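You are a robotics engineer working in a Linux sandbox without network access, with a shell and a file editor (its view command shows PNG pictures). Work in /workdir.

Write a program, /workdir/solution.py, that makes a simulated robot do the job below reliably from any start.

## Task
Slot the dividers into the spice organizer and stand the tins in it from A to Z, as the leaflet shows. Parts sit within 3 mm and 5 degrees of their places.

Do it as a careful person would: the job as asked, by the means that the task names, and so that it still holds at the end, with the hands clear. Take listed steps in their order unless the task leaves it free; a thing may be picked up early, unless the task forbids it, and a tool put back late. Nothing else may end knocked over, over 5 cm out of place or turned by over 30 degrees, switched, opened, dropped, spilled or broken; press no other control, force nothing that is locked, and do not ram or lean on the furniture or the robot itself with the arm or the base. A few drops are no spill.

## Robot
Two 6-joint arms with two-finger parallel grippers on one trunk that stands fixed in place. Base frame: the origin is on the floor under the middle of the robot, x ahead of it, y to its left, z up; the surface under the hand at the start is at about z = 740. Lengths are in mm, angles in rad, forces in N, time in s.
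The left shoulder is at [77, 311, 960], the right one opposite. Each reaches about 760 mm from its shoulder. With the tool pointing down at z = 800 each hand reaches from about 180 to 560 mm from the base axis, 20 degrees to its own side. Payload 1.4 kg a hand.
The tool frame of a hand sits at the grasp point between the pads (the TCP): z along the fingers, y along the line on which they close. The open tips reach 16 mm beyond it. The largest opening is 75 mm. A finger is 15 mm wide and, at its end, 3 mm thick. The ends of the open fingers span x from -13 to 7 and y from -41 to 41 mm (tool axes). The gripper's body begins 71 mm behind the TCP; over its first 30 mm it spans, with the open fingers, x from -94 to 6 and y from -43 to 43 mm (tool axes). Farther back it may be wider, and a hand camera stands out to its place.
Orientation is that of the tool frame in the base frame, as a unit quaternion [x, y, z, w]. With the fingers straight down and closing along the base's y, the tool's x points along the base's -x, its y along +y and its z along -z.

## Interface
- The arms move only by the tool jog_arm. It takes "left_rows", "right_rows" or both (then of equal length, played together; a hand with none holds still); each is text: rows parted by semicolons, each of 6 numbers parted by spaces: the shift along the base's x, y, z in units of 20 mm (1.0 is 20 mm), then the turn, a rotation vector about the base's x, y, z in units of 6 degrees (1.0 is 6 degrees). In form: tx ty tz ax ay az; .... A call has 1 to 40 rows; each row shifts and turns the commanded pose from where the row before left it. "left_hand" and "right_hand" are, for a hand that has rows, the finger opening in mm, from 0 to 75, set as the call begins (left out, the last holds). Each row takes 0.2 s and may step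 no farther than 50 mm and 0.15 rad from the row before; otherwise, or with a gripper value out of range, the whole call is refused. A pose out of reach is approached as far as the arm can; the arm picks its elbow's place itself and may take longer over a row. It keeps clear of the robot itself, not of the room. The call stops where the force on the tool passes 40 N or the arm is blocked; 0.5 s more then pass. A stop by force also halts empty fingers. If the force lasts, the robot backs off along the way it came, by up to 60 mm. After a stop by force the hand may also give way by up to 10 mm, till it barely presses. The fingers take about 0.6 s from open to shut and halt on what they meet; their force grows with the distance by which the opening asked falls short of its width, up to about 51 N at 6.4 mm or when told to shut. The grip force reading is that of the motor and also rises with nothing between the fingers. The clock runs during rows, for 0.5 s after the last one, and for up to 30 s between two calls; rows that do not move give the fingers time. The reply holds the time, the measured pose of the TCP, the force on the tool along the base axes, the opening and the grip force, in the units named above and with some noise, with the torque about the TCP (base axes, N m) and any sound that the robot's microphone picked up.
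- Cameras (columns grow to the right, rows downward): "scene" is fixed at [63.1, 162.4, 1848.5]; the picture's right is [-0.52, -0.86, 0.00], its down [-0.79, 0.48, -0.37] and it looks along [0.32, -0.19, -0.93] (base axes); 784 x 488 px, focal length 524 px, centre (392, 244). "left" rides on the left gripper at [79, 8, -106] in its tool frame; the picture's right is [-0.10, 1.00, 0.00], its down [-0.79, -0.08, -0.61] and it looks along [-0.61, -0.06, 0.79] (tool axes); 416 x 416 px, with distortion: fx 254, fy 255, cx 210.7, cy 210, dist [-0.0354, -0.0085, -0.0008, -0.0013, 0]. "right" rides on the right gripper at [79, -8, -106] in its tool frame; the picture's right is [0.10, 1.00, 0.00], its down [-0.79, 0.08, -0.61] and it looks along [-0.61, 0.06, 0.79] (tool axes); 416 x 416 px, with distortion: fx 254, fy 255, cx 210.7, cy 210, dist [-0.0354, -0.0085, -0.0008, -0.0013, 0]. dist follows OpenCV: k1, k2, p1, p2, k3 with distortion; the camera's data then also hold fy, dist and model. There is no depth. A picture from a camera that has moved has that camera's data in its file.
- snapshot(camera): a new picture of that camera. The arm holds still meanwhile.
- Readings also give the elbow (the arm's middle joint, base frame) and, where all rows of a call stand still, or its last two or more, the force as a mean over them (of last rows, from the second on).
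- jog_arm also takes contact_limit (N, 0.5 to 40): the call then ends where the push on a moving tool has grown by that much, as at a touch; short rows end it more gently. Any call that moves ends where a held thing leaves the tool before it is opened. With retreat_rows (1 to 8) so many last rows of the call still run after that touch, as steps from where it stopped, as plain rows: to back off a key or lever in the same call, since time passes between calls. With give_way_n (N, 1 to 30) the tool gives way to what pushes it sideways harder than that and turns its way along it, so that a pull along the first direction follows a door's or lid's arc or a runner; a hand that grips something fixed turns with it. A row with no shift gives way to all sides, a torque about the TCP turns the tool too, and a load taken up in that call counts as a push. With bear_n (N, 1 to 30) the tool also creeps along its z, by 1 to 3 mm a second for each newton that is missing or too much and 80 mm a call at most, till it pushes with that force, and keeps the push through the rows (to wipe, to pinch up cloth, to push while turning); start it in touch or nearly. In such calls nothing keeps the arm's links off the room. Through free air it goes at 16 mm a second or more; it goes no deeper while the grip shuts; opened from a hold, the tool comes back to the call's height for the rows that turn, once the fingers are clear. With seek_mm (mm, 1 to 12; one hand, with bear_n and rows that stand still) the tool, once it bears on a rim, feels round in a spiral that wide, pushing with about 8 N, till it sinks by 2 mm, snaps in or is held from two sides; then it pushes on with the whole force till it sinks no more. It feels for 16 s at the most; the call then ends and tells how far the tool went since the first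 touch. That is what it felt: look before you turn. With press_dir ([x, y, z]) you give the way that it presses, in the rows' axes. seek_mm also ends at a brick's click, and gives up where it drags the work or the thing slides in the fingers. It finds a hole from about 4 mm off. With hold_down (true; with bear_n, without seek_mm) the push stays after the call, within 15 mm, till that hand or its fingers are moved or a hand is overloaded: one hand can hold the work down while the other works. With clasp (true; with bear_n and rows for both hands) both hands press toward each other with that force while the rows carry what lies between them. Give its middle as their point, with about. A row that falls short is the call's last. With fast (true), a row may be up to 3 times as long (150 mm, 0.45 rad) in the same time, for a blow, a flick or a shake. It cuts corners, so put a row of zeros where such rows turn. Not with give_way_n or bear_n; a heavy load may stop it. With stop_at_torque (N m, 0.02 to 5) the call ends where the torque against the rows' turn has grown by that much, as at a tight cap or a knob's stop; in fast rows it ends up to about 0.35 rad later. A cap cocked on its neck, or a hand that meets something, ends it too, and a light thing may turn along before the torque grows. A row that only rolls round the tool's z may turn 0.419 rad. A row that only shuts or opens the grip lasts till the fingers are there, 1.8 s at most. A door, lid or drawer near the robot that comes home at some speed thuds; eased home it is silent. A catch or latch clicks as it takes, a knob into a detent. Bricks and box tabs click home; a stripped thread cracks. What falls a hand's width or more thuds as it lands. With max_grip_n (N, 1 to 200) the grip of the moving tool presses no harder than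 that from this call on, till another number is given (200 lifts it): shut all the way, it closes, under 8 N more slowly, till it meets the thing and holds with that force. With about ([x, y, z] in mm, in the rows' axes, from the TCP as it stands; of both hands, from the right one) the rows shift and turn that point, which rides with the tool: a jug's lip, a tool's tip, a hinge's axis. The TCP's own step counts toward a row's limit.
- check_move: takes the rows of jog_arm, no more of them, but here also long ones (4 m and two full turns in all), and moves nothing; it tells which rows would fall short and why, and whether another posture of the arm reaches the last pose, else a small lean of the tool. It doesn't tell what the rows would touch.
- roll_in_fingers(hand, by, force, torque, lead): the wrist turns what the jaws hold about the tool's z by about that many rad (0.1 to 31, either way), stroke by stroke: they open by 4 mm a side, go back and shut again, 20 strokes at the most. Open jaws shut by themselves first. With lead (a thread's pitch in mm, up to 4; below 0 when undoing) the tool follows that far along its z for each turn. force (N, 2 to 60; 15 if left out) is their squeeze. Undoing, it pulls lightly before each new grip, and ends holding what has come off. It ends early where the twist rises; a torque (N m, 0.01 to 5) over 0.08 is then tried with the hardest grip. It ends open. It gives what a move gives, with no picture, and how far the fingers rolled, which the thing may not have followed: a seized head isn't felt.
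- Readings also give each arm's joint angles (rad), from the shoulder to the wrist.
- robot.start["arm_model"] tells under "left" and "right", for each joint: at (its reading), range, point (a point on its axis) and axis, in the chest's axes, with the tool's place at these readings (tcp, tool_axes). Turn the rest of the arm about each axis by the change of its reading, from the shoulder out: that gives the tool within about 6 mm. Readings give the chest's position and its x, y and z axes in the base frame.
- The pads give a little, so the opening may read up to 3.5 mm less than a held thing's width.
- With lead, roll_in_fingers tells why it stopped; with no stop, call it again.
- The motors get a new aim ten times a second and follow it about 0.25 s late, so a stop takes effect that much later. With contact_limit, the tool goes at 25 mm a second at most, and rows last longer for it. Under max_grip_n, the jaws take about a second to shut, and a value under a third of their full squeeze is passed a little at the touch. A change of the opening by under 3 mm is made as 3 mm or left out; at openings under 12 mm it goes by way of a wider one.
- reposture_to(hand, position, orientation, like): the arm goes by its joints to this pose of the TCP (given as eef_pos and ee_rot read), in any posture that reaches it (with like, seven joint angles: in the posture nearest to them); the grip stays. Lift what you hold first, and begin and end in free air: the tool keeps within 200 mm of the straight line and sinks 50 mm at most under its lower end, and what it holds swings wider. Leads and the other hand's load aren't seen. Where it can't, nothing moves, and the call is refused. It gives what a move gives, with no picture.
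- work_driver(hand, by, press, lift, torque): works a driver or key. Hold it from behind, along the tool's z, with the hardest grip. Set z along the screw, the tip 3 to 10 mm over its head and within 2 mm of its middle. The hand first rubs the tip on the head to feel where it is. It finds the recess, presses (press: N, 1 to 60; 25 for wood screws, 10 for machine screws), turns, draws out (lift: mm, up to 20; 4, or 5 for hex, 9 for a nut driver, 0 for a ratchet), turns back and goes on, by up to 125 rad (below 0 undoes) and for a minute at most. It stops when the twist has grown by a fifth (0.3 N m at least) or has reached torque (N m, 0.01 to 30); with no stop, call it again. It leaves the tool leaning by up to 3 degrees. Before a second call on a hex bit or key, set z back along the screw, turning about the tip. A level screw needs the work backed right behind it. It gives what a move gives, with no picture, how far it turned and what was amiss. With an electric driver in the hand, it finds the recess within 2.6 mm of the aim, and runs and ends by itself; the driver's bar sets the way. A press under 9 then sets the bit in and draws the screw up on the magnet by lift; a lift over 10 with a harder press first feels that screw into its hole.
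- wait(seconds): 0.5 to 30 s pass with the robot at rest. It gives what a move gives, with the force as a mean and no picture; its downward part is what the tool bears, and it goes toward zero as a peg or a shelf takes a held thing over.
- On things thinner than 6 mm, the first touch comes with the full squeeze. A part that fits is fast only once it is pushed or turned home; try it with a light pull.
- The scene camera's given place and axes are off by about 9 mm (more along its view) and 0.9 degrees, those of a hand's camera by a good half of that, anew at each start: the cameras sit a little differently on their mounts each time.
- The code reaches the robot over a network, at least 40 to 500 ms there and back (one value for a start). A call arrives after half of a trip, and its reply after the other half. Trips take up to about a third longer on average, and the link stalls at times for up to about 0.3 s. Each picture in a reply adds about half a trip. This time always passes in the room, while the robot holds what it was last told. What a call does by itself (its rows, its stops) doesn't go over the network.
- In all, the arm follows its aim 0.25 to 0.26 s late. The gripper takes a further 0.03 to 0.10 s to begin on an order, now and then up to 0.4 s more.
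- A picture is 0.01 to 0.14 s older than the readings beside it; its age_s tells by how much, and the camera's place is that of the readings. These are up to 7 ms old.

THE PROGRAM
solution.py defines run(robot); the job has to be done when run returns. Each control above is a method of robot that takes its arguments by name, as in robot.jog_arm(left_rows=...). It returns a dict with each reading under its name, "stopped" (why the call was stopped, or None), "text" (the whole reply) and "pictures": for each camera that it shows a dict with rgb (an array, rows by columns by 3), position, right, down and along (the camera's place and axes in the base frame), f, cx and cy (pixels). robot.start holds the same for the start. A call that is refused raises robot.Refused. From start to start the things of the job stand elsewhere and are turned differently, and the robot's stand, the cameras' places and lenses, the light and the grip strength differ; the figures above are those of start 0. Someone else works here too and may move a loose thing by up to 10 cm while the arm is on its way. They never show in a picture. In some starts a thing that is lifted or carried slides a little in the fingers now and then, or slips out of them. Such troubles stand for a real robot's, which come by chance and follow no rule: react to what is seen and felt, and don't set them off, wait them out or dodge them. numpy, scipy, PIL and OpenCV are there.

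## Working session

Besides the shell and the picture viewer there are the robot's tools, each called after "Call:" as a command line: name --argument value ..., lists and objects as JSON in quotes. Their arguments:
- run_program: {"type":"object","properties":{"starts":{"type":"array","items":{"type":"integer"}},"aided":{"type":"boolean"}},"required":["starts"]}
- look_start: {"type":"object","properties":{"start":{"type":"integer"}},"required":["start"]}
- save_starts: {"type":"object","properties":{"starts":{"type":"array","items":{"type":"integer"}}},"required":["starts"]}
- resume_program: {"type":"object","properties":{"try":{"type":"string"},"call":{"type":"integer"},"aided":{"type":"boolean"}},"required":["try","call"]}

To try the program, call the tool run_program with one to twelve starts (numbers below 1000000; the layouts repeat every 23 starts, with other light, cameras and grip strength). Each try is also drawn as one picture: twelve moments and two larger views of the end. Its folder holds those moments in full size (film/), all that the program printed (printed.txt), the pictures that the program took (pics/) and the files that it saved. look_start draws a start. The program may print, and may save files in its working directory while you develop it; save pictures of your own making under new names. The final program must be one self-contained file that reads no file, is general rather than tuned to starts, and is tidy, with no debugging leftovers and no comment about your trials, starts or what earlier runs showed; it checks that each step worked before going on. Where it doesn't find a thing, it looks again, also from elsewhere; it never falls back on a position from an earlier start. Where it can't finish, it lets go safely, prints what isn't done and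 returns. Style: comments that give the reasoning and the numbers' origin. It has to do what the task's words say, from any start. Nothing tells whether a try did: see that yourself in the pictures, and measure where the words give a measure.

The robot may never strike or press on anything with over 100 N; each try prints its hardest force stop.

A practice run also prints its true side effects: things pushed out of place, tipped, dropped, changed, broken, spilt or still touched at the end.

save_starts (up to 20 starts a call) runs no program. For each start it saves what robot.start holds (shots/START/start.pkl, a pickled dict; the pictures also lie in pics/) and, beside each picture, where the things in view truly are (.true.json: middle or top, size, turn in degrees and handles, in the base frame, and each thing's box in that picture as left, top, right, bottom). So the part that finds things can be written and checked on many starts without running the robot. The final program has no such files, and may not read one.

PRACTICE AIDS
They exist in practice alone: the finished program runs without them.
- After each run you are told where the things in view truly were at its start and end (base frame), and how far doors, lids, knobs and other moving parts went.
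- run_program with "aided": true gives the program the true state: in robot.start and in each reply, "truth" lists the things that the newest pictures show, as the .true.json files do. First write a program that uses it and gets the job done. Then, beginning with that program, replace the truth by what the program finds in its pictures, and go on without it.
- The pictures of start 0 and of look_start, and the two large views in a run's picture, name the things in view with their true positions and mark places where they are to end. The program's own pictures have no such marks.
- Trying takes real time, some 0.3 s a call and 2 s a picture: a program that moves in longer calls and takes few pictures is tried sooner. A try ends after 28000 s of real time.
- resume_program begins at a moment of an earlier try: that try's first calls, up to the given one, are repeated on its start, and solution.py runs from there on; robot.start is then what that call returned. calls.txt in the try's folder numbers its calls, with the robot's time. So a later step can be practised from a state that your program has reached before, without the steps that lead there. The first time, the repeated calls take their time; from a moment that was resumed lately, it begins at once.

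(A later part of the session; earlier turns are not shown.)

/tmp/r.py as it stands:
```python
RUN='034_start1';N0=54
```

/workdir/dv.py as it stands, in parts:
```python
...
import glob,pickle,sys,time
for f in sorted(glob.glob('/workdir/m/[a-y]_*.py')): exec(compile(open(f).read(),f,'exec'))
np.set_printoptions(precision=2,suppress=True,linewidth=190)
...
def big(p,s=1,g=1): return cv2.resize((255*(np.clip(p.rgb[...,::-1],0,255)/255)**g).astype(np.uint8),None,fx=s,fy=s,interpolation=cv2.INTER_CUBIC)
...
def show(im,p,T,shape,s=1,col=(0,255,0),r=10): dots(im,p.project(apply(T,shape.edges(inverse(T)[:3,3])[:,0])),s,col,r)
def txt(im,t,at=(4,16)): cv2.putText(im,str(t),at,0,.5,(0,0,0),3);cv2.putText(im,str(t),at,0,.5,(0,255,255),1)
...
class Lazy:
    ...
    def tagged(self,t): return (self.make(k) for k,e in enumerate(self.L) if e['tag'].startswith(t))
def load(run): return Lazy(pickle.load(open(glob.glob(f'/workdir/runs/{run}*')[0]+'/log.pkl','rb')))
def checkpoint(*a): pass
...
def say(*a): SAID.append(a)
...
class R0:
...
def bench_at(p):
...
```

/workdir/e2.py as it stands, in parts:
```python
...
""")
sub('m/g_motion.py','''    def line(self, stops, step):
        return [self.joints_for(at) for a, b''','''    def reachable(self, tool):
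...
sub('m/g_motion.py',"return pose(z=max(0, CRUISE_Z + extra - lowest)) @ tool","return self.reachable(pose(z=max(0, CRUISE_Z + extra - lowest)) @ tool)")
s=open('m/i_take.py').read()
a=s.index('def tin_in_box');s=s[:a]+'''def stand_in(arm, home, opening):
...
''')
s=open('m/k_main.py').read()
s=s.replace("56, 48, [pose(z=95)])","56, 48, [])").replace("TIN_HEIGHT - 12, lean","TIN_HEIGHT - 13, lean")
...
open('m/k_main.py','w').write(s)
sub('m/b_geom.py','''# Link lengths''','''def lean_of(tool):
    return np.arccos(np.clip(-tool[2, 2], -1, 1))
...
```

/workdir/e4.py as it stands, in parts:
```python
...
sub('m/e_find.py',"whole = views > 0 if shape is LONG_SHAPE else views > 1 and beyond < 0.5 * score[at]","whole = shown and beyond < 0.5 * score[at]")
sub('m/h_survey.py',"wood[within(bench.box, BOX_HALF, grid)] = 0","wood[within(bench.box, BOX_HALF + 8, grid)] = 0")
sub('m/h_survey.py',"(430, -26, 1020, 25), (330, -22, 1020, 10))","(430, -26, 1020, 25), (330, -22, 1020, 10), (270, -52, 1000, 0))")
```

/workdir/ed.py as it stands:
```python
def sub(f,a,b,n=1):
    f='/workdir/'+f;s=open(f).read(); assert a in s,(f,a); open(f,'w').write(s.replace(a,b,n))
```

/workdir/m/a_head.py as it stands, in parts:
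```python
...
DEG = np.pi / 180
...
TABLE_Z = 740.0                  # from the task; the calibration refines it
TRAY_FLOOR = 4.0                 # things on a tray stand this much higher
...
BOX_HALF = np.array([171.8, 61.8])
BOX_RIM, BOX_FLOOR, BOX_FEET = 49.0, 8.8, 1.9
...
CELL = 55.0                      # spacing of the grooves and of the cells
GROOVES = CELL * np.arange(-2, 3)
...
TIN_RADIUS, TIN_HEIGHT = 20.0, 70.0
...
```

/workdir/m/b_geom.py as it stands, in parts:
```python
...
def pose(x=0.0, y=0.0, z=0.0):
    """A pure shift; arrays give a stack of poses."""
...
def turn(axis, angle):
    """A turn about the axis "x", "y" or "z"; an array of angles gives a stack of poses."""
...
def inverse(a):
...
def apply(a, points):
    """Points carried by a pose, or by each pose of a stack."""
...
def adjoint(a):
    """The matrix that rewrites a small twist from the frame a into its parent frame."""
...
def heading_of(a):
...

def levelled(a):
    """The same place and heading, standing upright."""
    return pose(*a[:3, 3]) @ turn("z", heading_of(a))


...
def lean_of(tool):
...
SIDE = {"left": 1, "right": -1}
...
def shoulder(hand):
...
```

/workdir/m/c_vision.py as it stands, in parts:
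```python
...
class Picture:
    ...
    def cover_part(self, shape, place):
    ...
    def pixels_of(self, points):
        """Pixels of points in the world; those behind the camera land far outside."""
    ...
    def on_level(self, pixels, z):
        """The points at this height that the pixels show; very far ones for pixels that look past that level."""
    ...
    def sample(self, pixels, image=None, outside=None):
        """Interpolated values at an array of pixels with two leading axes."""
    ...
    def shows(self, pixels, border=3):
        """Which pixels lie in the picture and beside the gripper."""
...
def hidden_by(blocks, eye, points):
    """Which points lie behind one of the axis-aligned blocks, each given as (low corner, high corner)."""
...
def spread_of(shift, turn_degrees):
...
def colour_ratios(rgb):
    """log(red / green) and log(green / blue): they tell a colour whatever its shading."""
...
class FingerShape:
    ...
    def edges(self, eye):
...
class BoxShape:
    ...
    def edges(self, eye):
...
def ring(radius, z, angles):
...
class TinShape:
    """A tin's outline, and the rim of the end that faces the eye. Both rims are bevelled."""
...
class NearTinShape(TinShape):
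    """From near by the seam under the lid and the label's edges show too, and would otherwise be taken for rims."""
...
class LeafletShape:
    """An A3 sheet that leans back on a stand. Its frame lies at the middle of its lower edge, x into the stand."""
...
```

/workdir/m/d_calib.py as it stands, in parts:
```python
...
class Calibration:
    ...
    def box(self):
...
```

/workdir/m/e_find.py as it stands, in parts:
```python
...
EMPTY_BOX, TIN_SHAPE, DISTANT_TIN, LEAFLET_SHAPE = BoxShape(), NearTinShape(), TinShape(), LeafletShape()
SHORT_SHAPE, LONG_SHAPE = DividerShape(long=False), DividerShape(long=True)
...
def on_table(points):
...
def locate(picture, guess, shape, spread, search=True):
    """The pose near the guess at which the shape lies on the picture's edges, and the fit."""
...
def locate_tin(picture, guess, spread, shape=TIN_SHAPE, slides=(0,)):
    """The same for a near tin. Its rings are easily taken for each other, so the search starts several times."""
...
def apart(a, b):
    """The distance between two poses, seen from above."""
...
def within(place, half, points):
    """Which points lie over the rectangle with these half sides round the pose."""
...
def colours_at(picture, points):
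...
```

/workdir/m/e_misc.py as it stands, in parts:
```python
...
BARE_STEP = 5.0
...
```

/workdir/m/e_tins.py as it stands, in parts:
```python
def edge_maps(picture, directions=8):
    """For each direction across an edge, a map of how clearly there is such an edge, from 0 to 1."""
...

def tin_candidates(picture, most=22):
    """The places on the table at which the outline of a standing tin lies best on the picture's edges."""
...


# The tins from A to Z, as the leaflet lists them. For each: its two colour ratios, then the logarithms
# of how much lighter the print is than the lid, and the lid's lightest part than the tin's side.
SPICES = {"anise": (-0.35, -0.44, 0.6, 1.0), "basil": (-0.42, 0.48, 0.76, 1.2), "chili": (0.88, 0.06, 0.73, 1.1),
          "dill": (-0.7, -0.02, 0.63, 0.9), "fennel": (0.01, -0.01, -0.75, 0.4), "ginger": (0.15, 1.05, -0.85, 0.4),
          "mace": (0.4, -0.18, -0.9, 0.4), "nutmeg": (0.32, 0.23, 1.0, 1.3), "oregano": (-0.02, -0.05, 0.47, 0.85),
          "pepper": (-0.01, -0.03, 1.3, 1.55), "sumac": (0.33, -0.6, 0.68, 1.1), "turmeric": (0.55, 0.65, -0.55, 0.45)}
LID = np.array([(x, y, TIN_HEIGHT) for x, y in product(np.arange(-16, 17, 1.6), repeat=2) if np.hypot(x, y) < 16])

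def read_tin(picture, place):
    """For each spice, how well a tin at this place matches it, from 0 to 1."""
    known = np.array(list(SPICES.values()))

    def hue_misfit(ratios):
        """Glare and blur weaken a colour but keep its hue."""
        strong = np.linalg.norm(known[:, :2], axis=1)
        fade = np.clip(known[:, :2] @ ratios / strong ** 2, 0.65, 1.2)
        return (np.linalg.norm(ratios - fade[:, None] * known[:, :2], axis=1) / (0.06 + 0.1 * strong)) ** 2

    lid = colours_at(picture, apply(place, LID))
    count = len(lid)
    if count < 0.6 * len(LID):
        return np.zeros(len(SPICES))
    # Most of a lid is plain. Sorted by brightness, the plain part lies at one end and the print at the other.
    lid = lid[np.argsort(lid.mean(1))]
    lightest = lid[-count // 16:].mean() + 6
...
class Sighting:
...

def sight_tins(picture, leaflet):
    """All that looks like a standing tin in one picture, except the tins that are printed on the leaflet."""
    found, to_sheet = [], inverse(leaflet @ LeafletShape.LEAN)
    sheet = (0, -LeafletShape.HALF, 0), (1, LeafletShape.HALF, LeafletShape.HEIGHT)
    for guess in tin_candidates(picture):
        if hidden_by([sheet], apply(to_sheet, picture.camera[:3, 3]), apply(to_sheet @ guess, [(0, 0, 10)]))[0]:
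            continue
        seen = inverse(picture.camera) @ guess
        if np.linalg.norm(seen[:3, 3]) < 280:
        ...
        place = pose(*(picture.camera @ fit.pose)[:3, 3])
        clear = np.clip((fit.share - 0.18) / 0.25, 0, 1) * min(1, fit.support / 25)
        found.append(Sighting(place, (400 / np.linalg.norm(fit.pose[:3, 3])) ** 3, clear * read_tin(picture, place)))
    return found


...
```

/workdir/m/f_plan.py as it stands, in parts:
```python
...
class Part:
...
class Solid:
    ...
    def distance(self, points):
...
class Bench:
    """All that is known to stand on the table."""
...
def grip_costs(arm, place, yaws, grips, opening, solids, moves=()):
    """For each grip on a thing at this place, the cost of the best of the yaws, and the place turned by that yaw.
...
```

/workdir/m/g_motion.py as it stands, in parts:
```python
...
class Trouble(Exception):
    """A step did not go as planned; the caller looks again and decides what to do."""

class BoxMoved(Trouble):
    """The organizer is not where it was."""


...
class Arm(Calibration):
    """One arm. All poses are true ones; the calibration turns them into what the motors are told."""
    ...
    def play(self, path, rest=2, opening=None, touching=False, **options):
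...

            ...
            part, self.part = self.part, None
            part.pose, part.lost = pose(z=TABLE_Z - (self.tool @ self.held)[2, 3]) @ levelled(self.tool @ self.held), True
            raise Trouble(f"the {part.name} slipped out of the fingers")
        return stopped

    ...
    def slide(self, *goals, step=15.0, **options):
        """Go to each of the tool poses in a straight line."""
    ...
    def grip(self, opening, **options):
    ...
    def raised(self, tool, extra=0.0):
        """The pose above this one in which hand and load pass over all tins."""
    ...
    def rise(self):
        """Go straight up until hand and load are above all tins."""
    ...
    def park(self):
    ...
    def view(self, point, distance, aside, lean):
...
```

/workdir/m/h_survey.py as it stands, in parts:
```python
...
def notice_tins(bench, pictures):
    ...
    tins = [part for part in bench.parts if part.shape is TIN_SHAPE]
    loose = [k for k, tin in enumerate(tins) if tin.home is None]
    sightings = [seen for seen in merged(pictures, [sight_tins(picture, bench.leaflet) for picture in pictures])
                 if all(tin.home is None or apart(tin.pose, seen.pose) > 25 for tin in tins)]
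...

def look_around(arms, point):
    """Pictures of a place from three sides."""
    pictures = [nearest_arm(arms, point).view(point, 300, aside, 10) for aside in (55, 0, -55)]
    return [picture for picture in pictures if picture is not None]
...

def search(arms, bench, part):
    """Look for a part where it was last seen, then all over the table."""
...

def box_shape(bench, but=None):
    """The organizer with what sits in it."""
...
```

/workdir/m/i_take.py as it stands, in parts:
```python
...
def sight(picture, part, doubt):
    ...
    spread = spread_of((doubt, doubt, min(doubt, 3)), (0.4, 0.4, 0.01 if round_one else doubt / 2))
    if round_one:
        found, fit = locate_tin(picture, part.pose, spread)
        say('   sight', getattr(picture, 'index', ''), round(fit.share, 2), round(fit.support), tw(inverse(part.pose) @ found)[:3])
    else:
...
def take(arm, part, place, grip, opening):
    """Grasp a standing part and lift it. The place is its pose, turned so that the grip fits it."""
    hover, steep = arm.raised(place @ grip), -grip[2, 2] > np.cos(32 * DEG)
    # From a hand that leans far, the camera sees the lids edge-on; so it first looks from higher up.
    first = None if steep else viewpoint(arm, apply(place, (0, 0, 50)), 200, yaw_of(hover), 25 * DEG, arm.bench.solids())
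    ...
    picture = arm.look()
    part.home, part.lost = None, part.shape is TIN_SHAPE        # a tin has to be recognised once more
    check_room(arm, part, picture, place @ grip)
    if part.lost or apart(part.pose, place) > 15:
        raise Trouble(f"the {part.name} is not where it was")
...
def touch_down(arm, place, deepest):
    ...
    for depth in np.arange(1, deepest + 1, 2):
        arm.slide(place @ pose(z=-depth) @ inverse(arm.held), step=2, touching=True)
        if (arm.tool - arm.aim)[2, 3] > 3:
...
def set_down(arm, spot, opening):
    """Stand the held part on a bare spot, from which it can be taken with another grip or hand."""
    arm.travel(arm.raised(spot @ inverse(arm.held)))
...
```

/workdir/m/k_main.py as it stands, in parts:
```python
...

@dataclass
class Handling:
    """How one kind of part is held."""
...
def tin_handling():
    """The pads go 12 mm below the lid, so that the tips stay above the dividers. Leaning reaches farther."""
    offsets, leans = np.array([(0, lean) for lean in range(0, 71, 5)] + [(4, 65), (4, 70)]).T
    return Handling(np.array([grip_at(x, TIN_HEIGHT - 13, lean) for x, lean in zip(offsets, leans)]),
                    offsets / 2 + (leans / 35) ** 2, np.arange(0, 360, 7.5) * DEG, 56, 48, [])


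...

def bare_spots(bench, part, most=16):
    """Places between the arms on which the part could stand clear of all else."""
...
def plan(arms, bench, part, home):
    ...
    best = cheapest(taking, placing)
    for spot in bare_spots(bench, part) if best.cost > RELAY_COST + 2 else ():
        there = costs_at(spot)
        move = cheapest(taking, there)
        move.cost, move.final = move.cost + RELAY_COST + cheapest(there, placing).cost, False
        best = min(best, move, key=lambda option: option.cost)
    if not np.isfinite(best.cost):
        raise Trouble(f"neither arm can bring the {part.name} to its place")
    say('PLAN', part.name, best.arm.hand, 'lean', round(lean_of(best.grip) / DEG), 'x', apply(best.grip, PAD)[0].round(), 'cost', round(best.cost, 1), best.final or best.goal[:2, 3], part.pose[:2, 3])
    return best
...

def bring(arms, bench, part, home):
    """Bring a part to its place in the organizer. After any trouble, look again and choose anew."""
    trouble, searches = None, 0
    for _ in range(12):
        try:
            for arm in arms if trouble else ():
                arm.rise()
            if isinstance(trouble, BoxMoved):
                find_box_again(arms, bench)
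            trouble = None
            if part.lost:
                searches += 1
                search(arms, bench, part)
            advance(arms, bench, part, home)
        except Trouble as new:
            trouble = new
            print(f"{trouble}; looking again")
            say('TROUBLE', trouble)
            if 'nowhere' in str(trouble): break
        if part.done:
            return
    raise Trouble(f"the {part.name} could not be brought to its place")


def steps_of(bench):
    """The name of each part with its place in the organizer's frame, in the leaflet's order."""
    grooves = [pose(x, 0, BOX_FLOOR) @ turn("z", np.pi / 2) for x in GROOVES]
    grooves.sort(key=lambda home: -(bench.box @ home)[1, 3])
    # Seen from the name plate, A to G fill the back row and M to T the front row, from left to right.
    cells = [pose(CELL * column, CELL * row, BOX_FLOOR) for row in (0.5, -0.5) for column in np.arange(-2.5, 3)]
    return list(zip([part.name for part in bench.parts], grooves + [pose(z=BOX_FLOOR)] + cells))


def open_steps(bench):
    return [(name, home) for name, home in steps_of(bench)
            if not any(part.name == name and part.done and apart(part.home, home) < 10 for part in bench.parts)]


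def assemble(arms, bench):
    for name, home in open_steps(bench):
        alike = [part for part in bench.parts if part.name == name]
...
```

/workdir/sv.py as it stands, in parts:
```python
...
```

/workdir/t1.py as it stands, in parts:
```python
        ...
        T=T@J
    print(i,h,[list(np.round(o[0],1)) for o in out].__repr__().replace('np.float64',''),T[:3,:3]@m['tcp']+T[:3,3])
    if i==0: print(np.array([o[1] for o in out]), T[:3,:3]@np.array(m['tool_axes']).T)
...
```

```bash
cd /workdir; cat > /tmp/e.py <<'EOF'
import sys;sys.path.insert(0,'/workdir')
from ed import sub
s=open('m/e_tins.py').read()
a=s.index('def tin_candidates');b=s.index('# The tins from A to Z')
s=s[:a]+'''def edge_support(picture, maps, points, tangents):
    """How well each row of points, on outlines that run along the tangents, lies on the picture's edges."""
    pixels = picture.pixels_of(points)
    along = picture.pixels_of(points + tangents) - pixels
    layer = np.rint(np.arctan2(along[..., 0], -along[..., 1]) * len(maps) / np.pi).astype(int) % len(maps)
    shown = picture.shows(pixels)
    column, row = np.moveaxis(np.rint(pixels).astype(int), -1, 0) * shown
    return (maps[layer, row, column] * shown).sum(1) / (shown.sum(1) + 5)


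def scan_level(picture, z, step):
    """The points at this height that a grid of pixels shows, and which of them are worth a search."""
    height, width = picture.covered.shape
    grid = np.stack(np.meshgrid(np.arange(0.0, width, step), np.arange(0.0, height, step)), -1)
    points = picture.on_level(grid, z)
    return points, picture.shows(grid) & on_table(points) & (np.linalg.norm(points - picture.camera[:3, 3], axis=-1) < 600)


def peaks_of(scores, most):
    peaks = np.argwhere((scores == maximum_filter(scores, 7)) & (scores > 0.15))
    return [tuple(at) for at in peaks[np.argsort(-scores[tuple(peaks.T)])[:most]]]


def standing_candidates(picture):
    """The places on the table at which the outline of a standing tin lies best on the picture's edges."""
    points, wanted = scan_level(picture, TABLE_Z + TRAY_FLOOR / 2 + TIN_HEIGHT, 2)
    lids, scores = points[wanted][:, None], np.zeros(wanted.shape, np.float32)
    toward = np.arctan2(*np.moveaxis(picture.camera[:2, 3] - lids[..., :2], -1, 0)[::-1])
    # The lid's rim, both sides, and the near half of the foot, with angles counted from the way to the eye.
    angles = toward + np.r_[np.arange(0, 360, 24), [-87] * 3, [87] * 3, -60, -20, 20, 60] * DEG
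    depths = np.r_[np.zeros(15), 15, 35, 55, 15, 35, 55, np.full(4, TIN_HEIGHT)]
    upright = (depths > 0) & (depths < TIN_HEIGHT)
    scores[wanted] = edge_support(picture, edge_maps(picture), lids + ring(TinShape.RADIUS, -depths, angles),
                                  ring(1.0 - upright, upright, angles + np.pi / 2))
    return [pose(*points[at] - [0, 0, TIN_HEIGHT]) for at in peaks_of(scores, 22)]


# The pose of a tin that lies with its lid towards +x, from the point under its middle.
LYING = pose(z=TIN_RADIUS) @ turn("y", np.pi / 2) @ pose(z=-TIN_HEIGHT / 2)


def lying_candidates(picture, level):
    """The same for a tin that lies on this level. Either end may be its lid."""
    points, wanted = scan_level(picture, level + TIN_RADIUS, 3)
    headings, maps = np.arange(0, 180, 7.5) * DEG, edge_maps(picture)
    middles, scores = points[wanted][:, None], np.zeros((len(headings), *wanted.shape), np.float32)
    # Both sides, and the near half of each end's rim.
    angles = np.r_[[-88] * 4, [88] * 4, -50, -17, 17, 50, -50, -17, 17, 50][:, None] * DEG
    lengths = np.r_[-27, -9, 9, 27, -27, -9, 9, 27, [-34.5] * 4, [34.5] * 4][:, None]
    for score, axis in zip(scores, ring(1, 0, headings)):
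        across = np.cross(axis, picture.camera[:3, 3] - middles)
        across /= np.linalg.norm(across, axis=-1, keepdims=True)
        outward = np.cos(angles) * np.cross(across, axis) + np.sin(angles) * across
        score[wanted] = edge_support(picture, maps, middles + lengths * axis + TinShape.RADIUS * outward,
                                     np.where(np.abs(lengths) < 30, axis, np.cross(outward, axis)))
    return [pose(*points[at][:2], level) @ turn("z", headings[scores[(slice(None), *at)].argmax()]) @ LYING
            for at in peaks_of(scores.max(0), 12)]


'''+s[b:]
s=s.replace('tin_candidates(picture)','standing_candidates(picture)')
s=s.replace('''def read_tin(picture, place):
    """For each spice, how well a tin at this place matches it, from 0 to 1."""
    known = np.array(list(SPICES.values()))

    def hue_misfit(ratios):
        """Glare and blur weaken a colour but keep its hue."""
        strong = np.linalg.norm(known[:, :2], axis=1)
        fade = np.clip(known[:, :2] @ ratios / strong ** 2, 0.65, 1.2)
        return (np.linalg.norm(ratios - fade[:, None] * known[:, :2], axis=1) / (0.06 + 0.1 * strong)) ** 2

''','''def hue_misfit(ratios):
    """For each spice, how ill these colour ratios fit it. Glare and blur weaken a colour but keep its hue."""
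    known = np.array(list(SPICES.values()))[:, :2]
    strong = np.linalg.norm(known, axis=1)
    fade = np.clip(known @ ratios / strong ** 2, 0.65, 1.2)
    return (np.linalg.norm(ratios - fade[:, None] * known, axis=1) / (0.06 + 0.1 * strong)) ** 2


def read_tin(picture, place):
    """For each spice, how well a tin that stands at this place matches it, from 0 to 1."""
    known = np.array(list(SPICES.values()))
''')
s=s.replace('''def sight_tins(picture, leaflet):
    """All that looks like a standing tin in one picture, except the tins that are printed on the leaflet."""
    found, to_sheet = [], inverse(leaflet @ LeafletShape.LEAN)
    sheet = (0, -LeafletShape.HALF, 0), (1, LeafletShape.HALF, LeafletShape.HEIGHT)
    for guess in standing_candidates(picture):
        if hidden_by([sheet], apply(to_sheet, picture.camera[:3, 3]), apply(to_sheet @ guess, [(0, 0, 10)]))[0]:
            continue
''','''def printed(picture, leaflet, place):
    """Whether what looks like a tin at this place is only one of the leaflet's drawings."""
    to_sheet = inverse(leaflet @ LeafletShape.LEAN)
    sheet = (0, -LeafletShape.HALF, 0), (1, LeafletShape.HALF, LeafletShape.HEIGHT)
    return hidden_by([sheet], apply(to_sheet, picture.camera[:3, 3]), apply(to_sheet @ place, [(0, 0, 10)]))[0]


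def clearness(fit):
    """From 0 to 1, how surely a fit has found a tin."""
    return np.clip((fit.share - 0.18) / 0.25, 0, 1) * min(1, fit.support / 25)


def lying_spread(place, doubt):
    """The spread of a lying tin's pose: it may be shifted, and turned about the upright through its middle."""
    middle = pose(*apply(place, (0, 0, TIN_HEIGHT / 2)))
    return adjoint(inverse(place) @ middle) @ spread_of((doubt, doubt, 2.5), (0.2, 0.2, 1.3 * doubt))


def sight_lying(picture, guess, search=False):
    """A lying tin near the guess. It is told by the colour of its side near both ends, where the label is not."""
    place, fit = locate(picture, guess, DISTANT_TIN, lying_spread(guess, 4), search)
    toward = np.arctan2(*apply(inverse(place), picture.camera[:3, 3])[1::-1])
    side = colours_at(picture, apply(place, ring(TIN_RADIUS, np.c_[[4, 8, 12, 58, 62, 66]], toward + np.linspace(-1, 1, 11))))
    misfit = np.percentile([hue_misfit(ratios - [0.02, 0.03]) for ratios in colour_ratios(side)], 70, 0) if len(side) else np.inf
    return Sighting(place, 1.0, clearness(fit) * (1 + misfit / 10) ** -3 * np.ones(len(SPICES)))


def shows_print(picture, place):
    """Whether the end at z = TIN_HEIGHT is the lid: that is printed, and the bottom is plain."""
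    brightness = colours_at(picture, apply(place, LID)).mean(1) + 6
    say('   print', np.log(np.percentile(brightness, [4, 50, 96])))
    return np.log(np.divide(*np.percentile(brightness, [96, 4]))) > 0.3


def sight_tins(picture, leaflet):
    """All that looks like a standing tin in one picture."""
    found = []
    for guess in standing_candidates(picture):
        if printed(picture, leaflet, guess):
            continue
''')
s=s.replace('''        clear = np.clip((fit.share - 0.18) / 0.25, 0, 1) * min(1, fit.support / 25)
''','').replace('clear * read_tin','clearness(fit) * read_tin')
open('m/e_tins.py','w').write(s)
EOF
python3 /tmp/e.py; cat > t67.py <<'EOF'
from dv import *
P=load(sys.argv[1]);name=sys.argv[2];i=list(SPICES).index(name);ims=[]
for p in P.tagged('view'):
    t=[t for t in p.truth or [] if name in t['name']]
    if not t or t[0]['centre'][2]>770: continue
    c=np.array(t[0]['centre']);px=p.pixels_of(c)
    if not p.shows(px): continue
    b=bench_at(p);t0=time.time()
    for q in b.parts:
        if not q.lost and q is not b.parts[6+i]: p.cover_part(q.shape,q.pose)
    S=[sight_lying(p,g) for g in lying_candidates(p,TABLE_Z+2) if not printed(p,b.leaflet,g)];S.sort(key=lambda s:-s.votes[i])
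    print(p.index,round(np.linalg.norm(c-p.camera[:3,3])),[(round(s.votes[i],2),round(np.linalg.norm(apply(s.pose,(0,0,35))-c))) for s in S[:4]],round(time.time()-t0,1))
    im=big(p,1,.8)
    for s,col in zip(S[:2],((0,255,0),(0,0,255))): show(im,p,inverse(p.camera)@s.pose,DISTANT_TIN,1,col)
    txt(im,p.index);ims.append(im)
grid(ims[:8],4)
EOF
python3 t67.py 032_start7 fennel 2>&1 | sed 's/np.float64//g' | head -20
```

```text
141 305 [((0.86), 4), ((0.5), 369), ((0.14), 56), ((0.04), 160)] 1.0
142 354 [] 0.1
143 373 [((0.87), 6), ((0.56), 251), ((0.0), 202), ((0.0), 226)] 0.9
144 330 [((0.8), 5), ((0.11), 251), ((0.01), 330), ((0.01), 206)] 0.9
145 387 [((0.0), 203), ((0.0), 220), ((0.0), 394), ((0.0), 205)] 0.7
146 255 [((0.85), 6), ((0.82), 200), ((0.01), 213), ((0.0), 280)] 0.9
147 441 [((0.81), 10), ((0.08), 268), ((0.05), 276), ((0.0), 278)] 1.0
148 288 [] 0.1
150 491 [((0.73), 14), ((0.55), 315), ((0.5), 566), ((0.1), 273)] 0.7
152 382 [] 0.1
158 768 [((0.14), 558), ((0.14), 514), ((0.12), 553), ((0.01), 642)] 0.7
168 308 [((0.86), 3), ((0.45), 366), ((0.24), 484), ((0.09), 56)] 0.9
169 355 [] 0.1
170 372 [((0.88), 7), ((0.55), 250), ((0.0), 201), ((0.0), 208)] 1.0
171 329 [] 0.1
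172 386 [((0.01), 234), ((0.0), 230), ((0.0), 219), ((0.0), 385)] 0.7
173 257 [((0.88), 6), ((0.74), 200), ((0.1), 315)] 0.9
174 442 [] 0.1
175 289 [] 0.1
177 488 [((0.82), 12), ((0.53), 563), ((0.12), 272), ((0.08), 313)] 0.7
```

View /workdir/v/s.png

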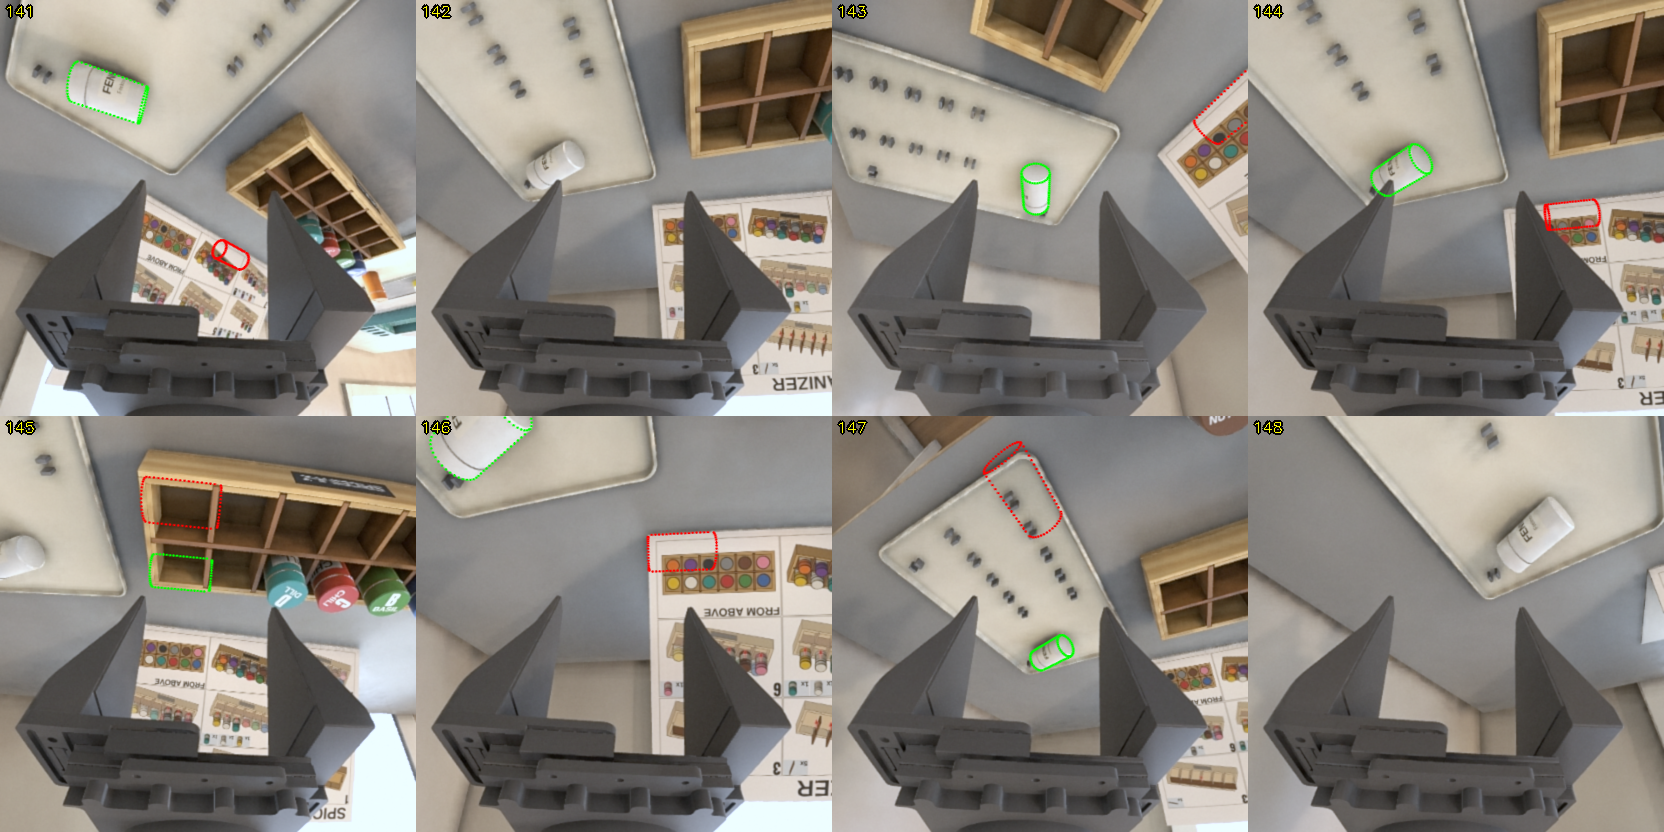

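```bash
cd /workdir; cat > t68.py <<'EOF'
from dv import *
def seam(picture, place):
    toward = np.arctan2(*apply(inverse(place), picture.camera[:3, 3])[1::-1]);out=[]
    for z in (52.7,70-52.7):
        px=picture.pixels_of(apply(place,ring(TIN_RADIUS,z+np.arange(-4.5,4.6,.5)[:,None],toward+np.linspace(-.9,.9,19)).reshape(-1,3))).reshape(19,19,2)
        c=picture.sample(px);a,b=c[4:-4]-c[:-8],c[4:-4]-c[8:]
        thin=np.linalg.norm(np.where(a*b>0,np.minimum(abs(a),abs(b)),0),axis=2)/(c[4:-4].mean(2)+15)
        out.append(np.percentile(thin.max(0),30) if picture.shows(px).mean()>.8 else np.nan)
    return out
R={}
for run in ('034_start1','034_start2','034_start3','032_start0','032_start7'):
  P=load(run)
  for p in list(P.tagged('take'))[-40:]:
    if p.opening<40: continue
    for t in p.truth or []:
        if ' tin' not in t['name'] or abs(t['centre'][2]-777)>3: continue
    b=bench_at(p)
    for q in b.parts[6:]:
        if q.pose is None or q.home is not None: continue
        eye=apply(inverse(q.pose),p.camera[:3,3])-[0,0,35];d=np.linalg.norm(eye)
        if d>300 or eye[2]/d>.72 or not p.shows(p.pixels_of(apply(q.pose,[(0,0,0),(0,0,70)]))).all(): continue
        f,fit=locate_tin(p,q.pose,spread_of((4,4,2),(.3,.3,.01)))
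        if fit.share<.35: continue
        s=seam(p,f)
        if np.isfinite(s).all(): R.setdefault(q.name,[]).append((*s,d))
for n,v in R.items():
    v=np.array(v);r=v[:,0]/v[:,1];print(n,len(v),'seam',np.percentile(v[:,0],[0,50]).round(3),'other',np.percentile(v[:,1],[50,100]).round(3),'ratio',np.sort(r)[:5].round(1))
EOF
python3 t68.py
```

```text
basil tin 7 seam [0.33 0.53] other [0.03 0.04] ratio [10.3 10.6 13.5 21.8 26.9]
turmeric tin 21 seam [0.04 0.39] other [0.01 0.04] ratio [ 7.3  9.8 10.3 14.3 15.4]
chili tin 6 seam [0.4  0.54] other [0.02 0.02] ratio [22.2 26.4 26.5 28.2 33.8]
dill tin 12 seam [0.4  0.51] other [0.03 0.05] ratio [ 9.5 13.  13.9 14.6 14.6]
pepper tin 12 seam [0.81 0.9 ] other [0.02 0.03] ratio [26.7 31.2 32.  33.  39.4]
sumac tin 13 seam [0.26 0.41] other [0.03 0.05] ratio [ 7.1  8.5  9.  10.5 11.4]
fennel tin 6 seam [0.25 0.42] other [0.   0.02] ratio [ 26.5  36.5 209.1 540.2   inf]
mace tin 17 seam [0.08 0.14] other [0.01 0.04] ratio [ 5.1  6.   6.5  6.9 16. ]
nutmeg tin 5 seam [0.51 0.57] other [0.02 0.03] ratio [17.8 20.1 36.3 46.9 49.9]
oregano tin 5 seam [0.18 0.25] other [0.01 0.03] ratio [  6.3  26.2  27.1 102.9 146.3]
anise tin 8 seam [0.4  0.49] other [0.02 0.05] ratio [ 9.4 13.2 18.  19.  32.8]
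ginger tin 6 seam [0.13 0.3 ] other [0.02 0.04] ratio [ 8.7 12.1 12.2 13.7 16.1]/workdir/t68.py:27: RuntimeWarning: divide by zero encountered in divide
  v=np.array(v);r=v[:,0]/v[:,1];print(n,len(v),'seam',np.percentile(v[:,0],[0,50]).round(3),'other',np.percentile(v[:,1],[50,100]).round(3),'ratio',np.sort(r)[:5].round(1))
```

```bash
cd /workdir; cat > /tmp/e.py <<'EOF'
import sys;sys.path.insert(0,'/workdir')
from ed import sub
s=open('m/e_tins.py').read()
a=s.index('def printed(');b=s.index('def clearness')
s=s[:a]+s[b:]
a=s.index('def shows_print');b=s.index('def sight_tins')
s=s[:a]+'''def seam_at(picture, place):
    """How clearly a thin line runs round the tin where its lid would end: 0.1 or more if it does, else below 0.05."""
    toward = np.arctan2(*apply(inverse(place), picture.camera[:3, 3])[1::-1])
    heights = NearTinShape.RINGS[0][0] + np.arange(-4.5, 4.6, 0.5)[:, None]
    colours = picture.sample(picture.pixels_of(apply(place, ring(TIN_RADIUS, heights, toward + np.linspace(-0.9, 0.9, 19)))))
    below, above = colours[4:-4] - colours[:-8], colours[4:-4] - colours[8:]
    thin = np.linalg.norm((below * above > 0) * np.minimum(np.abs(below), np.abs(above)), axis=2)
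    return np.percentile((thin / (colours[4:-4].mean(2) + 15)).max(0), 30)


'''+s[b:]
s=s.replace('''in one picture."""
    found = []
    for guess in standing_candidates(picture):
        if printed(picture, leaflet, guess):
''','''in one picture, except the tins that are printed on the leaflet."""
    found, to_sheet = [], inverse(leaflet @ LeafletShape.LEAN)
    sheet = (0, -LeafletShape.HALF, 0), (1, LeafletShape.HALF, LeafletShape.HEIGHT)
    for guess in standing_candidates(picture):
        if hidden_by([sheet], apply(to_sheet, picture.camera[:3, 3]), apply(to_sheet @ guess, [(0, 0, 10)]))[0]:
''')
s=s.replace('''def lying_spread(place, doubt):
    """The spread of a lying tin's pose: it may be shifted, and turned about the upright through its middle."""
    middle = pose(*apply(place, (0, 0, TIN_HEIGHT / 2)))
    return adjoint(inverse(place) @ middle) @''','''def lying_spread(place, doubt):
    """The spread of a lying tin's pose: it may be shifted, and turned about the upright through its middle."""
    return adjoint(inverse(place) @ pose(*apply(place, TIN_MIDDLE))) @''')
s=s.replace('''LYING = pose(z=TIN_RADIUS) @ turn("y", np.pi / 2) @ pose(z=-TIN_HEIGHT / 2)
''','''TIN_MIDDLE = np.array([0, 0, TIN_HEIGHT / 2])
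LYING = pose(z=TIN_RADIUS) @ turn("y", np.pi / 2) @ pose(*-TIN_MIDDLE)
OTHER_END_UP = pose(z=TIN_HEIGHT) @ turn("x", np.pi)
''')
open('m/e_tins.py','w').write(s)

sub('m/b_geom.py','''def levelled(a):
    """The same place and heading, standing upright."""
    return pose(*a[:3, 3]) @ turn("z", heading_of(a))
''','''def lies(a):
    return a[2, 2] < 0.7


def levelled(a):
    """The same place and heading, standing quite upright; what lies is left as it is."""
    return a if lies(a) else pose(*a[:3, 3]) @ turn("z", heading_of(a))
''')
sub('m/g_motion.py','''            part.pose, part.lost = pose(z=TABLE_Z - (self.tool @ self.held)[2, 3]) @ levelled(self.tool @ self.held), True
''','''            place = self.tool @ self.held
            part.pose, part.lost = pose(*place[:2, 3], TABLE_Z) @ turn("z", heading_of(place)), True
''')
sub('m/h_survey.py','''if tin.home is None]
    sightings''','''if tin.home is None and (tin.lost or not lies(tin.pose))]
    sightings''')
s=open('m/h_survey.py').read()
a=s.index('def search(');b=s.index('def box_shape')
s=s[:a]+'''def notice_lying(arms, bench, tin, pictures, refuted):
    """Look for a toppled tin on the table and on the organizer, and check the likeliest places from close by."""
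    spice, solids, found = list(SPICES).index(tin.name.split()[0]), bench.solids(but=[tin]), []
    for picture, level in product(pictures, (TABLE_Z + TRAY_FLOOR / 2, TABLE_Z + BOX_RIM)):
        for guess in lying_candidates(picture, level):
            middle = apply(guess, TIN_MIDDLE)
            sight_line = np.linspace(middle, picture.camera[:3, 3], 60)
            if (within(bench.box, BOX_HALF, middle) == (level > TABLE_Z + TRAY_FLOOR)
                    and min(solid.distance(sight_line).min() for solid in solids) > 0):
                found.append(sight_lying(picture, guess))
    for seen in sorted(found, key=lambda seen: -seen.votes[spice]):
        middle = apply(seen.pose, TIN_MIDDLE)
        if seen.votes[spice] < 0.25 or any(np.linalg.norm(middle - place) < 30 for place in refuted):
            continue
        picture = nearest_arm(arms, middle).view(middle, 200, 0, 5)
        if picture is not None:
            near = sight_lying(picture, seen.pose, search=True)
            places = near.pose, near.pose @ OTHER_END_UP
            seams = [seam_at(picture, place) for place in places]
            say('  LYING', middle, seen.votes[spice].round(2), near.votes[spice].round(2), np.round(seams, 2))
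            if near.votes[spice] > 0.2 and max(seams) > 2.5 * min(seams) + 0.03:
                tin.pose, tin.lost = places[np.argmax(seams)], False
                return
        refuted.append(middle)


def search(arms, bench, part):
    """Look for a part where it was last seen, then all over the table."""
    last = (bench.box if part.pose is None else part.pose)[:3, 3] * [1, 1, 0] + [0, 0, TABLE_Z + 30]
    points = np.array(list(product((310, 470, 630), range(-620, 480, 155), [TABLE_Z + 30])))
    pictures, refuted = [], []
    for point in [None] * (part.pose is not None) + sorted(points, key=lambda point: np.linalg.norm(point - last)):
        new = look_around(arms, last) if point is None else look_around(arms, point, asides=[0])
        pictures += new
        if new and part.shape is TIN_SHAPE:
            notice_tins(bench, new)
            if part.lost:
                notice_lying(arms, bench, part, new, refuted)
        elif new:
            notice_dividers(bench, pictures)
        if not part.lost:
            return
    raise Missing(f"the {part.name} is nowhere to be seen")


'''+s[b:]
s=s.replace('''def look_around(arms, point):
    """Pictures of a place from three sides."""
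    pictures = [nearest_arm(arms, point).view(point, 300, aside, 10) for aside in (55, 0, -55)]''','''def look_around(arms, point, asides=(55, 0, -55)):
    """Pictures of a place from several sides."""
    pictures = [nearest_arm(arms, point).view(point, 290, aside, 10) for aside in asides]''')
open('m/h_survey.py','w').write(s)
sub('m/g_motion.py','''class BoxMoved''','''class Missing(Trouble):
    """A search of the whole table has not found a part."""


class BoxMoved''')

# take
sub('m/i_take.py','''    if round_one:
        found, fit = locate_tin(picture, part.pose, spread)
''','''    if round_one:
        found, fit = locate_tin(picture, part.pose, lying_spread(part.pose, doubt) if lies(part.pose) else spread)
''')
sub('m/i_take.py','''"""Grasp a standing part and lift it.''','''"""Grasp a part and lift it.''')
sub('m/i_take.py','''    hover, steep = arm.raised(place @ grip), -grip[2, 2] > np.cos(32 * DEG)
''','''    hover, steep = arm.raised(place @ grip), lies(place) or lean_of(grip) < 32 * DEG
''')
sub('m/i_take.py','''    part.home, part.lost = None, part.shape is TIN_SHAPE        # a tin has to be recognised once more
    check_room(arm, part, picture, place @ grip)
''','''    part.home, part.pose = None, place
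    part.lost = part.shape is TIN_SHAPE and not lies(place)      # a standing tin has to be recognised once more
    check_room(arm, part, picture, place @ grip)
''')
sub('m/i_take.py','arm.slide(place @ pose(z=-depth) @ inverse(arm.held), step=2','arm.slide(pose(z=-depth) @ place @ inverse(arm.held), step=2')
sub('m/i_take.py','"""Stand the held part on a bare spot','"""Put the held part on a bare spot')

# planning
sub('m/k_main.py','''    offsets, leans = np.array([(0, lean) for lean in range(0, 71, 5)] + [(4, 65), (4, 70)]).T
    return Handling(np.array([grip_at(x, TIN_HEIGHT - 13, lean) for x, lean in zip(offsets, leans)]),
                    offsets / 2 + (leans / 35) ** 2, np.arange(0, 360, 7.5) * DEG, 56, 48, [])
''','''    grips = [(0, 57, lean, (lean / 35) ** 2) for lean in range(0, 66, 5)]
    # At the end of the reach, only a grip high up on the lid keeps the camera off the table.
    grips += [(0, 63, 69, 5), (4, 63, 69, 7), (0, 67, 73, 8), (4, 67, 73, 10)]
    # A lying tin can be taken with the camera over its lid and stood up, or by its middle and laid down another way.
    grips += [(0, 55, lean, 3) for lean in (-45, -52)] + [(0, 35, lean, 2) for lean in (-90, -70, 90, 110, 125)]
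    return Handling(np.array([grip_at(*grip[:3]) for grip in grips]), np.array(grips)[:, 3],
                    np.arange(0, 360, 7.5) * DEG, 56, 48, [])
''')
sub('m/k_main.py','''"""The pads go 12 mm below the lid, so that the tips stay above the dividers. Leaning reaches farther."""''','''"""Grips as x, z, lean and cost. The pads go 13 mm below the lid, so that the tips stay above the dividers."""''')
s=open('m/k_main.py').read()
a=s.index('def bare_spots');b=s.index('@dataclass\nclass Move')
s=s[:a]+'''def bare_spots(bench, part, half, headings, most):
    """Places between the arms on which something with these half sides could stand clear of all but the part."""
    grid, room = bench.bare
    things = np.array([other.pose[:2, 3] for other in bench.parts if other.pose is not None] + [bench.box[:2, 3]])
    along = np.linspace(-1, 1, 9)[:, None] * [half[0] - half[1], 0, 0]
    points = grid[::3, ::3][(room[::3, ::3] > 20) & (grid[::3, ::3, 0] > min(things[:, 0].min(), 300))]
    spots, solids = [], bench.solids(but=[part])
    for point in sorted(points, key=lambda point: max(np.linalg.norm(point - shoulder(hand)) for hand in SIDE)):
        if len(spots) < most and all(apart(pose(*point), spot) > 40 for spot in spots):
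            for spot in pose(*point) @ turn("z", np.array(headings) * DEG):
                foot = apply(spot, along)
                cells = np.clip(np.rint((foot - grid[0, 0])[:, :2] / BARE_STEP).astype(int), 0, np.array(room.shape) - 1)
                if min(room[tuple(cells.T)].min(), *(solid.distance(foot).min() - 12 for solid in solids)) > half[1] + 10:
                    spots.append(spot)
    return spots


def relay_spots(bench, part):
    """Poses in which the part could be put down on its way."""
    if part.shape is not TIN_SHAPE:
        return bare_spots(bench, part, part.shape.half, range(0, 180, 30), 16)
    lying = bare_spots(bench, part, (TIN_HEIGHT / 2, TIN_RADIUS + 10), range(0, 360, 60), 16 * lies(part.pose))
    return bare_spots(bench, part, part.shape.half, [0], 16) + [spot @ LYING for spot in lying]


'''+s[b:]
s=s.replace('''    for spot in bare_spots(bench, part) if best.cost > RELAY_COST + 2 else ():
        there = costs_at(spot)
        move = cheapest(taking, there)
        move.cost, move.final = move.cost + RELAY_COST + cheapest(there, placing).cost, False
''','''    relays = [costs_at(spot) for spot in relay_spots(bench, part)] if best.cost > RELAY_COST + 2 else []
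    direct = [cheapest(there, placing).cost for there in relays]
    for there, cost in zip(relays, direct):
        twice = RELAY_COST + min(cheapest(there, further).cost + rest for further, rest in zip(relays, direct))
        move = cheapest(taking, there)
        move.cost, move.final = move.cost + RELAY_COST + min(cost, twice), False
''')
s=s.replace("round(lean_of(best.grip) / DEG)","round(np.arctan2(-best.grip[0, 2], -best.grip[2, 2]) / DEG)")
s=s.replace("best.final or best.goal[:2, 3],","best.final or (best.goal[:2, 3], lies(best.goal)),")
a=s.index('def bring(');
s=s[:a]+'''def bring(arms, bench, part, home):
    """Bring a part to its place in the organizer. After any trouble, look again and choose anew."""
    trouble = None
    for _ in range(12):
        try:
            for arm in arms if trouble else ():
                arm.rise()
            if isinstance(trouble, BoxMoved):
                find_box_again(arms, bench)
            trouble = None
            if part.lost:
                search(arms, bench, part)
            advance(arms, bench, part, home)
        except Trouble as new:
            trouble = new
            print(trouble)
            say('TROUBLE', trouble)
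        if part.done or isinstance(trouble, Missing):
            break
    put_away(arms, bench)


def put_away(arms, bench):
    """Stand whatever a hand still holds on a bare spot that it reaches."""
    for arm in arms:
        for spot in relay_spots(bench, arm.part) if arm.part else ():
            if arm.part is not None:
                how = HANDLING[arm.part.shape]
                (cost,), (place,) = grip_costs(arm, spot, how.yaws, inverse(arm.held)[None], how.wide, bench.solids(but=[arm.part]))
                if np.isfinite(cost):
                    with suppress(Trouble):
                        set_down(arm, place, how.wide)


def steps_of(bench):
    """The name of each part with its place in the organizer's frame, in the leaflet's order."""
    grooves = [pose(x, 0, BOX_FLOOR) @ turn("z", np.pi / 2) for x in GROOVES]
    grooves.sort(key=lambda home: -(bench.box @ home)[1, 3])
    # Seen from the name plate, A to G fill the back row and M to T the front row, from left to right.
    cells = [pose(CELL * column, CELL * row, BOX_FLOOR) for row in (0.5, -0.5) for column in np.arange(-2.5, 3)]
    return list(zip([part.name for part in bench.parts], grooves + [pose(z=BOX_FLOOR)] + cells))


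def open_steps(bench):
    return [(name, home) for name, home in steps_of(bench)
            if not any(part.name == name and part.done and apart(part.home, home) < 10 for part in bench.parts)]


def assemble(arms, bench):
    """Take the open steps in their order. All that follows needs the dividers, but no tin needs another."""
    for name, home in open_steps(bench):
        alike = [part for part in bench.parts if part.name == name]
        part = min(alike, key=lambda part: (part.done, part.lost, part.lost or part.pose[0, 3]))
        checkpoint(arms, part.name)
        bring(arms, bench, part, home)
        if not part.done: say('TROUBLE GIVEN UP', part.name)
        if not part.done and part.shape is not TIN_SHAPE:
            raise Trouble(f"the {part.name} is not in")


def set_up(robot):
    bench = Bench()
    bench.parts = ([Part("short divider", SHORT_SHAPE) for _ in GROOVES] + [Part("long divider", LONG_SHAPE)]
                   + [Part(f"{spice} tin", TIN_SHAPE) for spice in SPICES])
    arms = [Arm(robot, hand, bench) for hand in SIDE]
    arms[0].other, arms[1].other = arms[1], arms[0]
    return arms, bench


def work(arms, bench):
    """Up to four rounds, each of which does what is still open and then checks all tins."""
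    for _ in range(4):
        try:
            if bench.bare is None:
                survey(arms, bench)
            assemble(arms, bench)
            checkpoint(arms, 'inspect')
            inspect(arms, bench, dict(steps_of(bench)))
            if not open_steps(bench):
                return
        except Trouble as trouble:
            print(trouble)
            say('TROUBLE ROUND', trouble)
            if isinstance(trouble, BoxMoved):
                with suppress(Trouble):
                    find_box_again(arms, bench)


def run(robot):
    arms, bench = set_up(robot)
    try:
        work(arms, bench)
    except robot.Refused as refusal:
        print(refusal)
        with suppress(robot.Refused):
            put_away(arms, bench)
    for arm in arms:
        with suppress(Trouble, robot.Refused):
            arm.park()
    missing = [part.name for part in bench.parts if not part.done]
    print("Not done: " + ", ".join(missing) if missing else "All dividers and tins are in their places.")
'''
open('m/k_main.py','w').write(s)
EOF
python3 /tmp/e.py; cat > x8.py <<'EOF'
import glob
def main(robot):
    robot.n=N0
    arms,bench=restore(robot,glob.glob(f'/workdir/runs/{RUN}*/cp{N0}.pkl')[0])
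    work(arms,bench)
    for a in arms: a.park()
EOF
grep CHECKP runs/032_start7/log.txt runs/033_start7/log.txt| cut -c1-90; cat > t69.py <<'EOF'
from dv import *
P=load('032_start7');p=P[141];arms,b=set_up(R0)
for q,v in zip(b.parts,p.e['parts']): q.pose,q.lost,q.home=v
st=pickle.load(open(sorted(glob.glob('runs/032_start7/cp*.pkl'))[0],'rb'));b.box,b.leaflet,b.bare=p.e['box'],p.e['leaflet'],st['bare']
tin=b.parts[10];home=dict(steps_of(b))[tin.name]
for xy in ((511,-540),(300,-350),(650,-380),(300,100)):
  for h in range(0,360,45):
    tin.pose,tin.lost=pose(*xy,742)@turn('z',h*DEG)@LYING,False;o=[];t0=time.time()
    for k in range(4):
        try: m=plan(arms,b,tin,home)
        except Trouble: o.append('NONE');break
        o.append(f"{m.arm.hand[0]}{np.arctan2(-m.grip[0, 2], -m.grip[2, 2])/DEG:.0f}/{m.cost:.0f}{'L' if lies(m.goal) else ''}");tin.pose=m.goal
        if m.final: break
    print(xy,h,*o,round(time.time()-t0),end=' | ')
  print()
EOF
python3 t69.py
```

```text
runs/032_start7/log.txt:CHECKPOINT 50 short divider pic 24 t 129
runs/032_start7/log.txt:CHECKPOINT 90 short divider pic 42 t 225
runs/032_start7/log.txt:CHECKPOINT 120 short divider pic 54 t 285
runs/032_start7/log.txt:CHECKPOINT 150 short divider pic 66 t 344
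runs/032_start7/log.txt:CHECKPOINT 180 short divider pic 78 t 403
runs/032_start7/log.txt:CHECKPOINT 210 long divider pic 90 t 462
runs/032_start7/log.txt:CHECKPOINT 243 anise tin pic 102 t 542
runs/032_start7/log.txt:CHECKPOINT 271 basil tin pic 108 t 597
runs/032_start7/log.txt:CHECKPOINT 298 chili tin pic 114 t 644
runs/032_start7/log.txt:CHECKPOINT 338 dill tin pic 125 t 726
runs/032_start7/log.txt:CHECKPOINT 403 fennel tin pic 140 t 844
(511, -540) 0 r110/22L l45/11 r5/2 8 | (511, -540) 45 r73/15 4 | (511, -540) 90 r45/5 0 | (511, -540) 135 r-45/7 0 | (511, -540) 180 r-45/7 0 | (511, -540) 225 r45/5 0 | (511, -540) 270 r-90/19L r45/5 4 | (511, -540) 315 r110/22L l45/11 r5/2 8 | 
(300, -350) 0 r69/10 4 | (300, -350) 45 r69/10 4 | (300, -350) 90 r-70/17L r45/5 4 | (300, -350) 135 r-45/10 5 | (300, -350) 180 r-90/17L r45/5 5 | (300, -350) 225 r45/4 0 | (300, -350) 270 r45/4 0 | (300, -350) 315 r65/7 0 | 
(650, -380) 0 NONE 4 | (650, -380) 45 NONE 4 | (650, -380) 90 NONE 4 | (650, -380) 135 NONE 4 | (650, -380) 180 r-52/15 r5/2 4 | (650, -380) 225 NONE 4 | (650, -380) 270 NONE 4 | (650, -380) 315 NONE 4 | 
(300, 100) 0 l65/14 r5/2 5 | (300, 100) 45 l45/11 r5/2 4 | (300, 100) 90 l50/12 r5/2 4 | (300, 100) 135 r65/9 4 | (300, 100) 180 r65/10 4 | (300, 100) 225 r-45/7 0 | (300, 100) 270 r-45/7 0 | (300, 100) 315 r45/5 0 | 
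```

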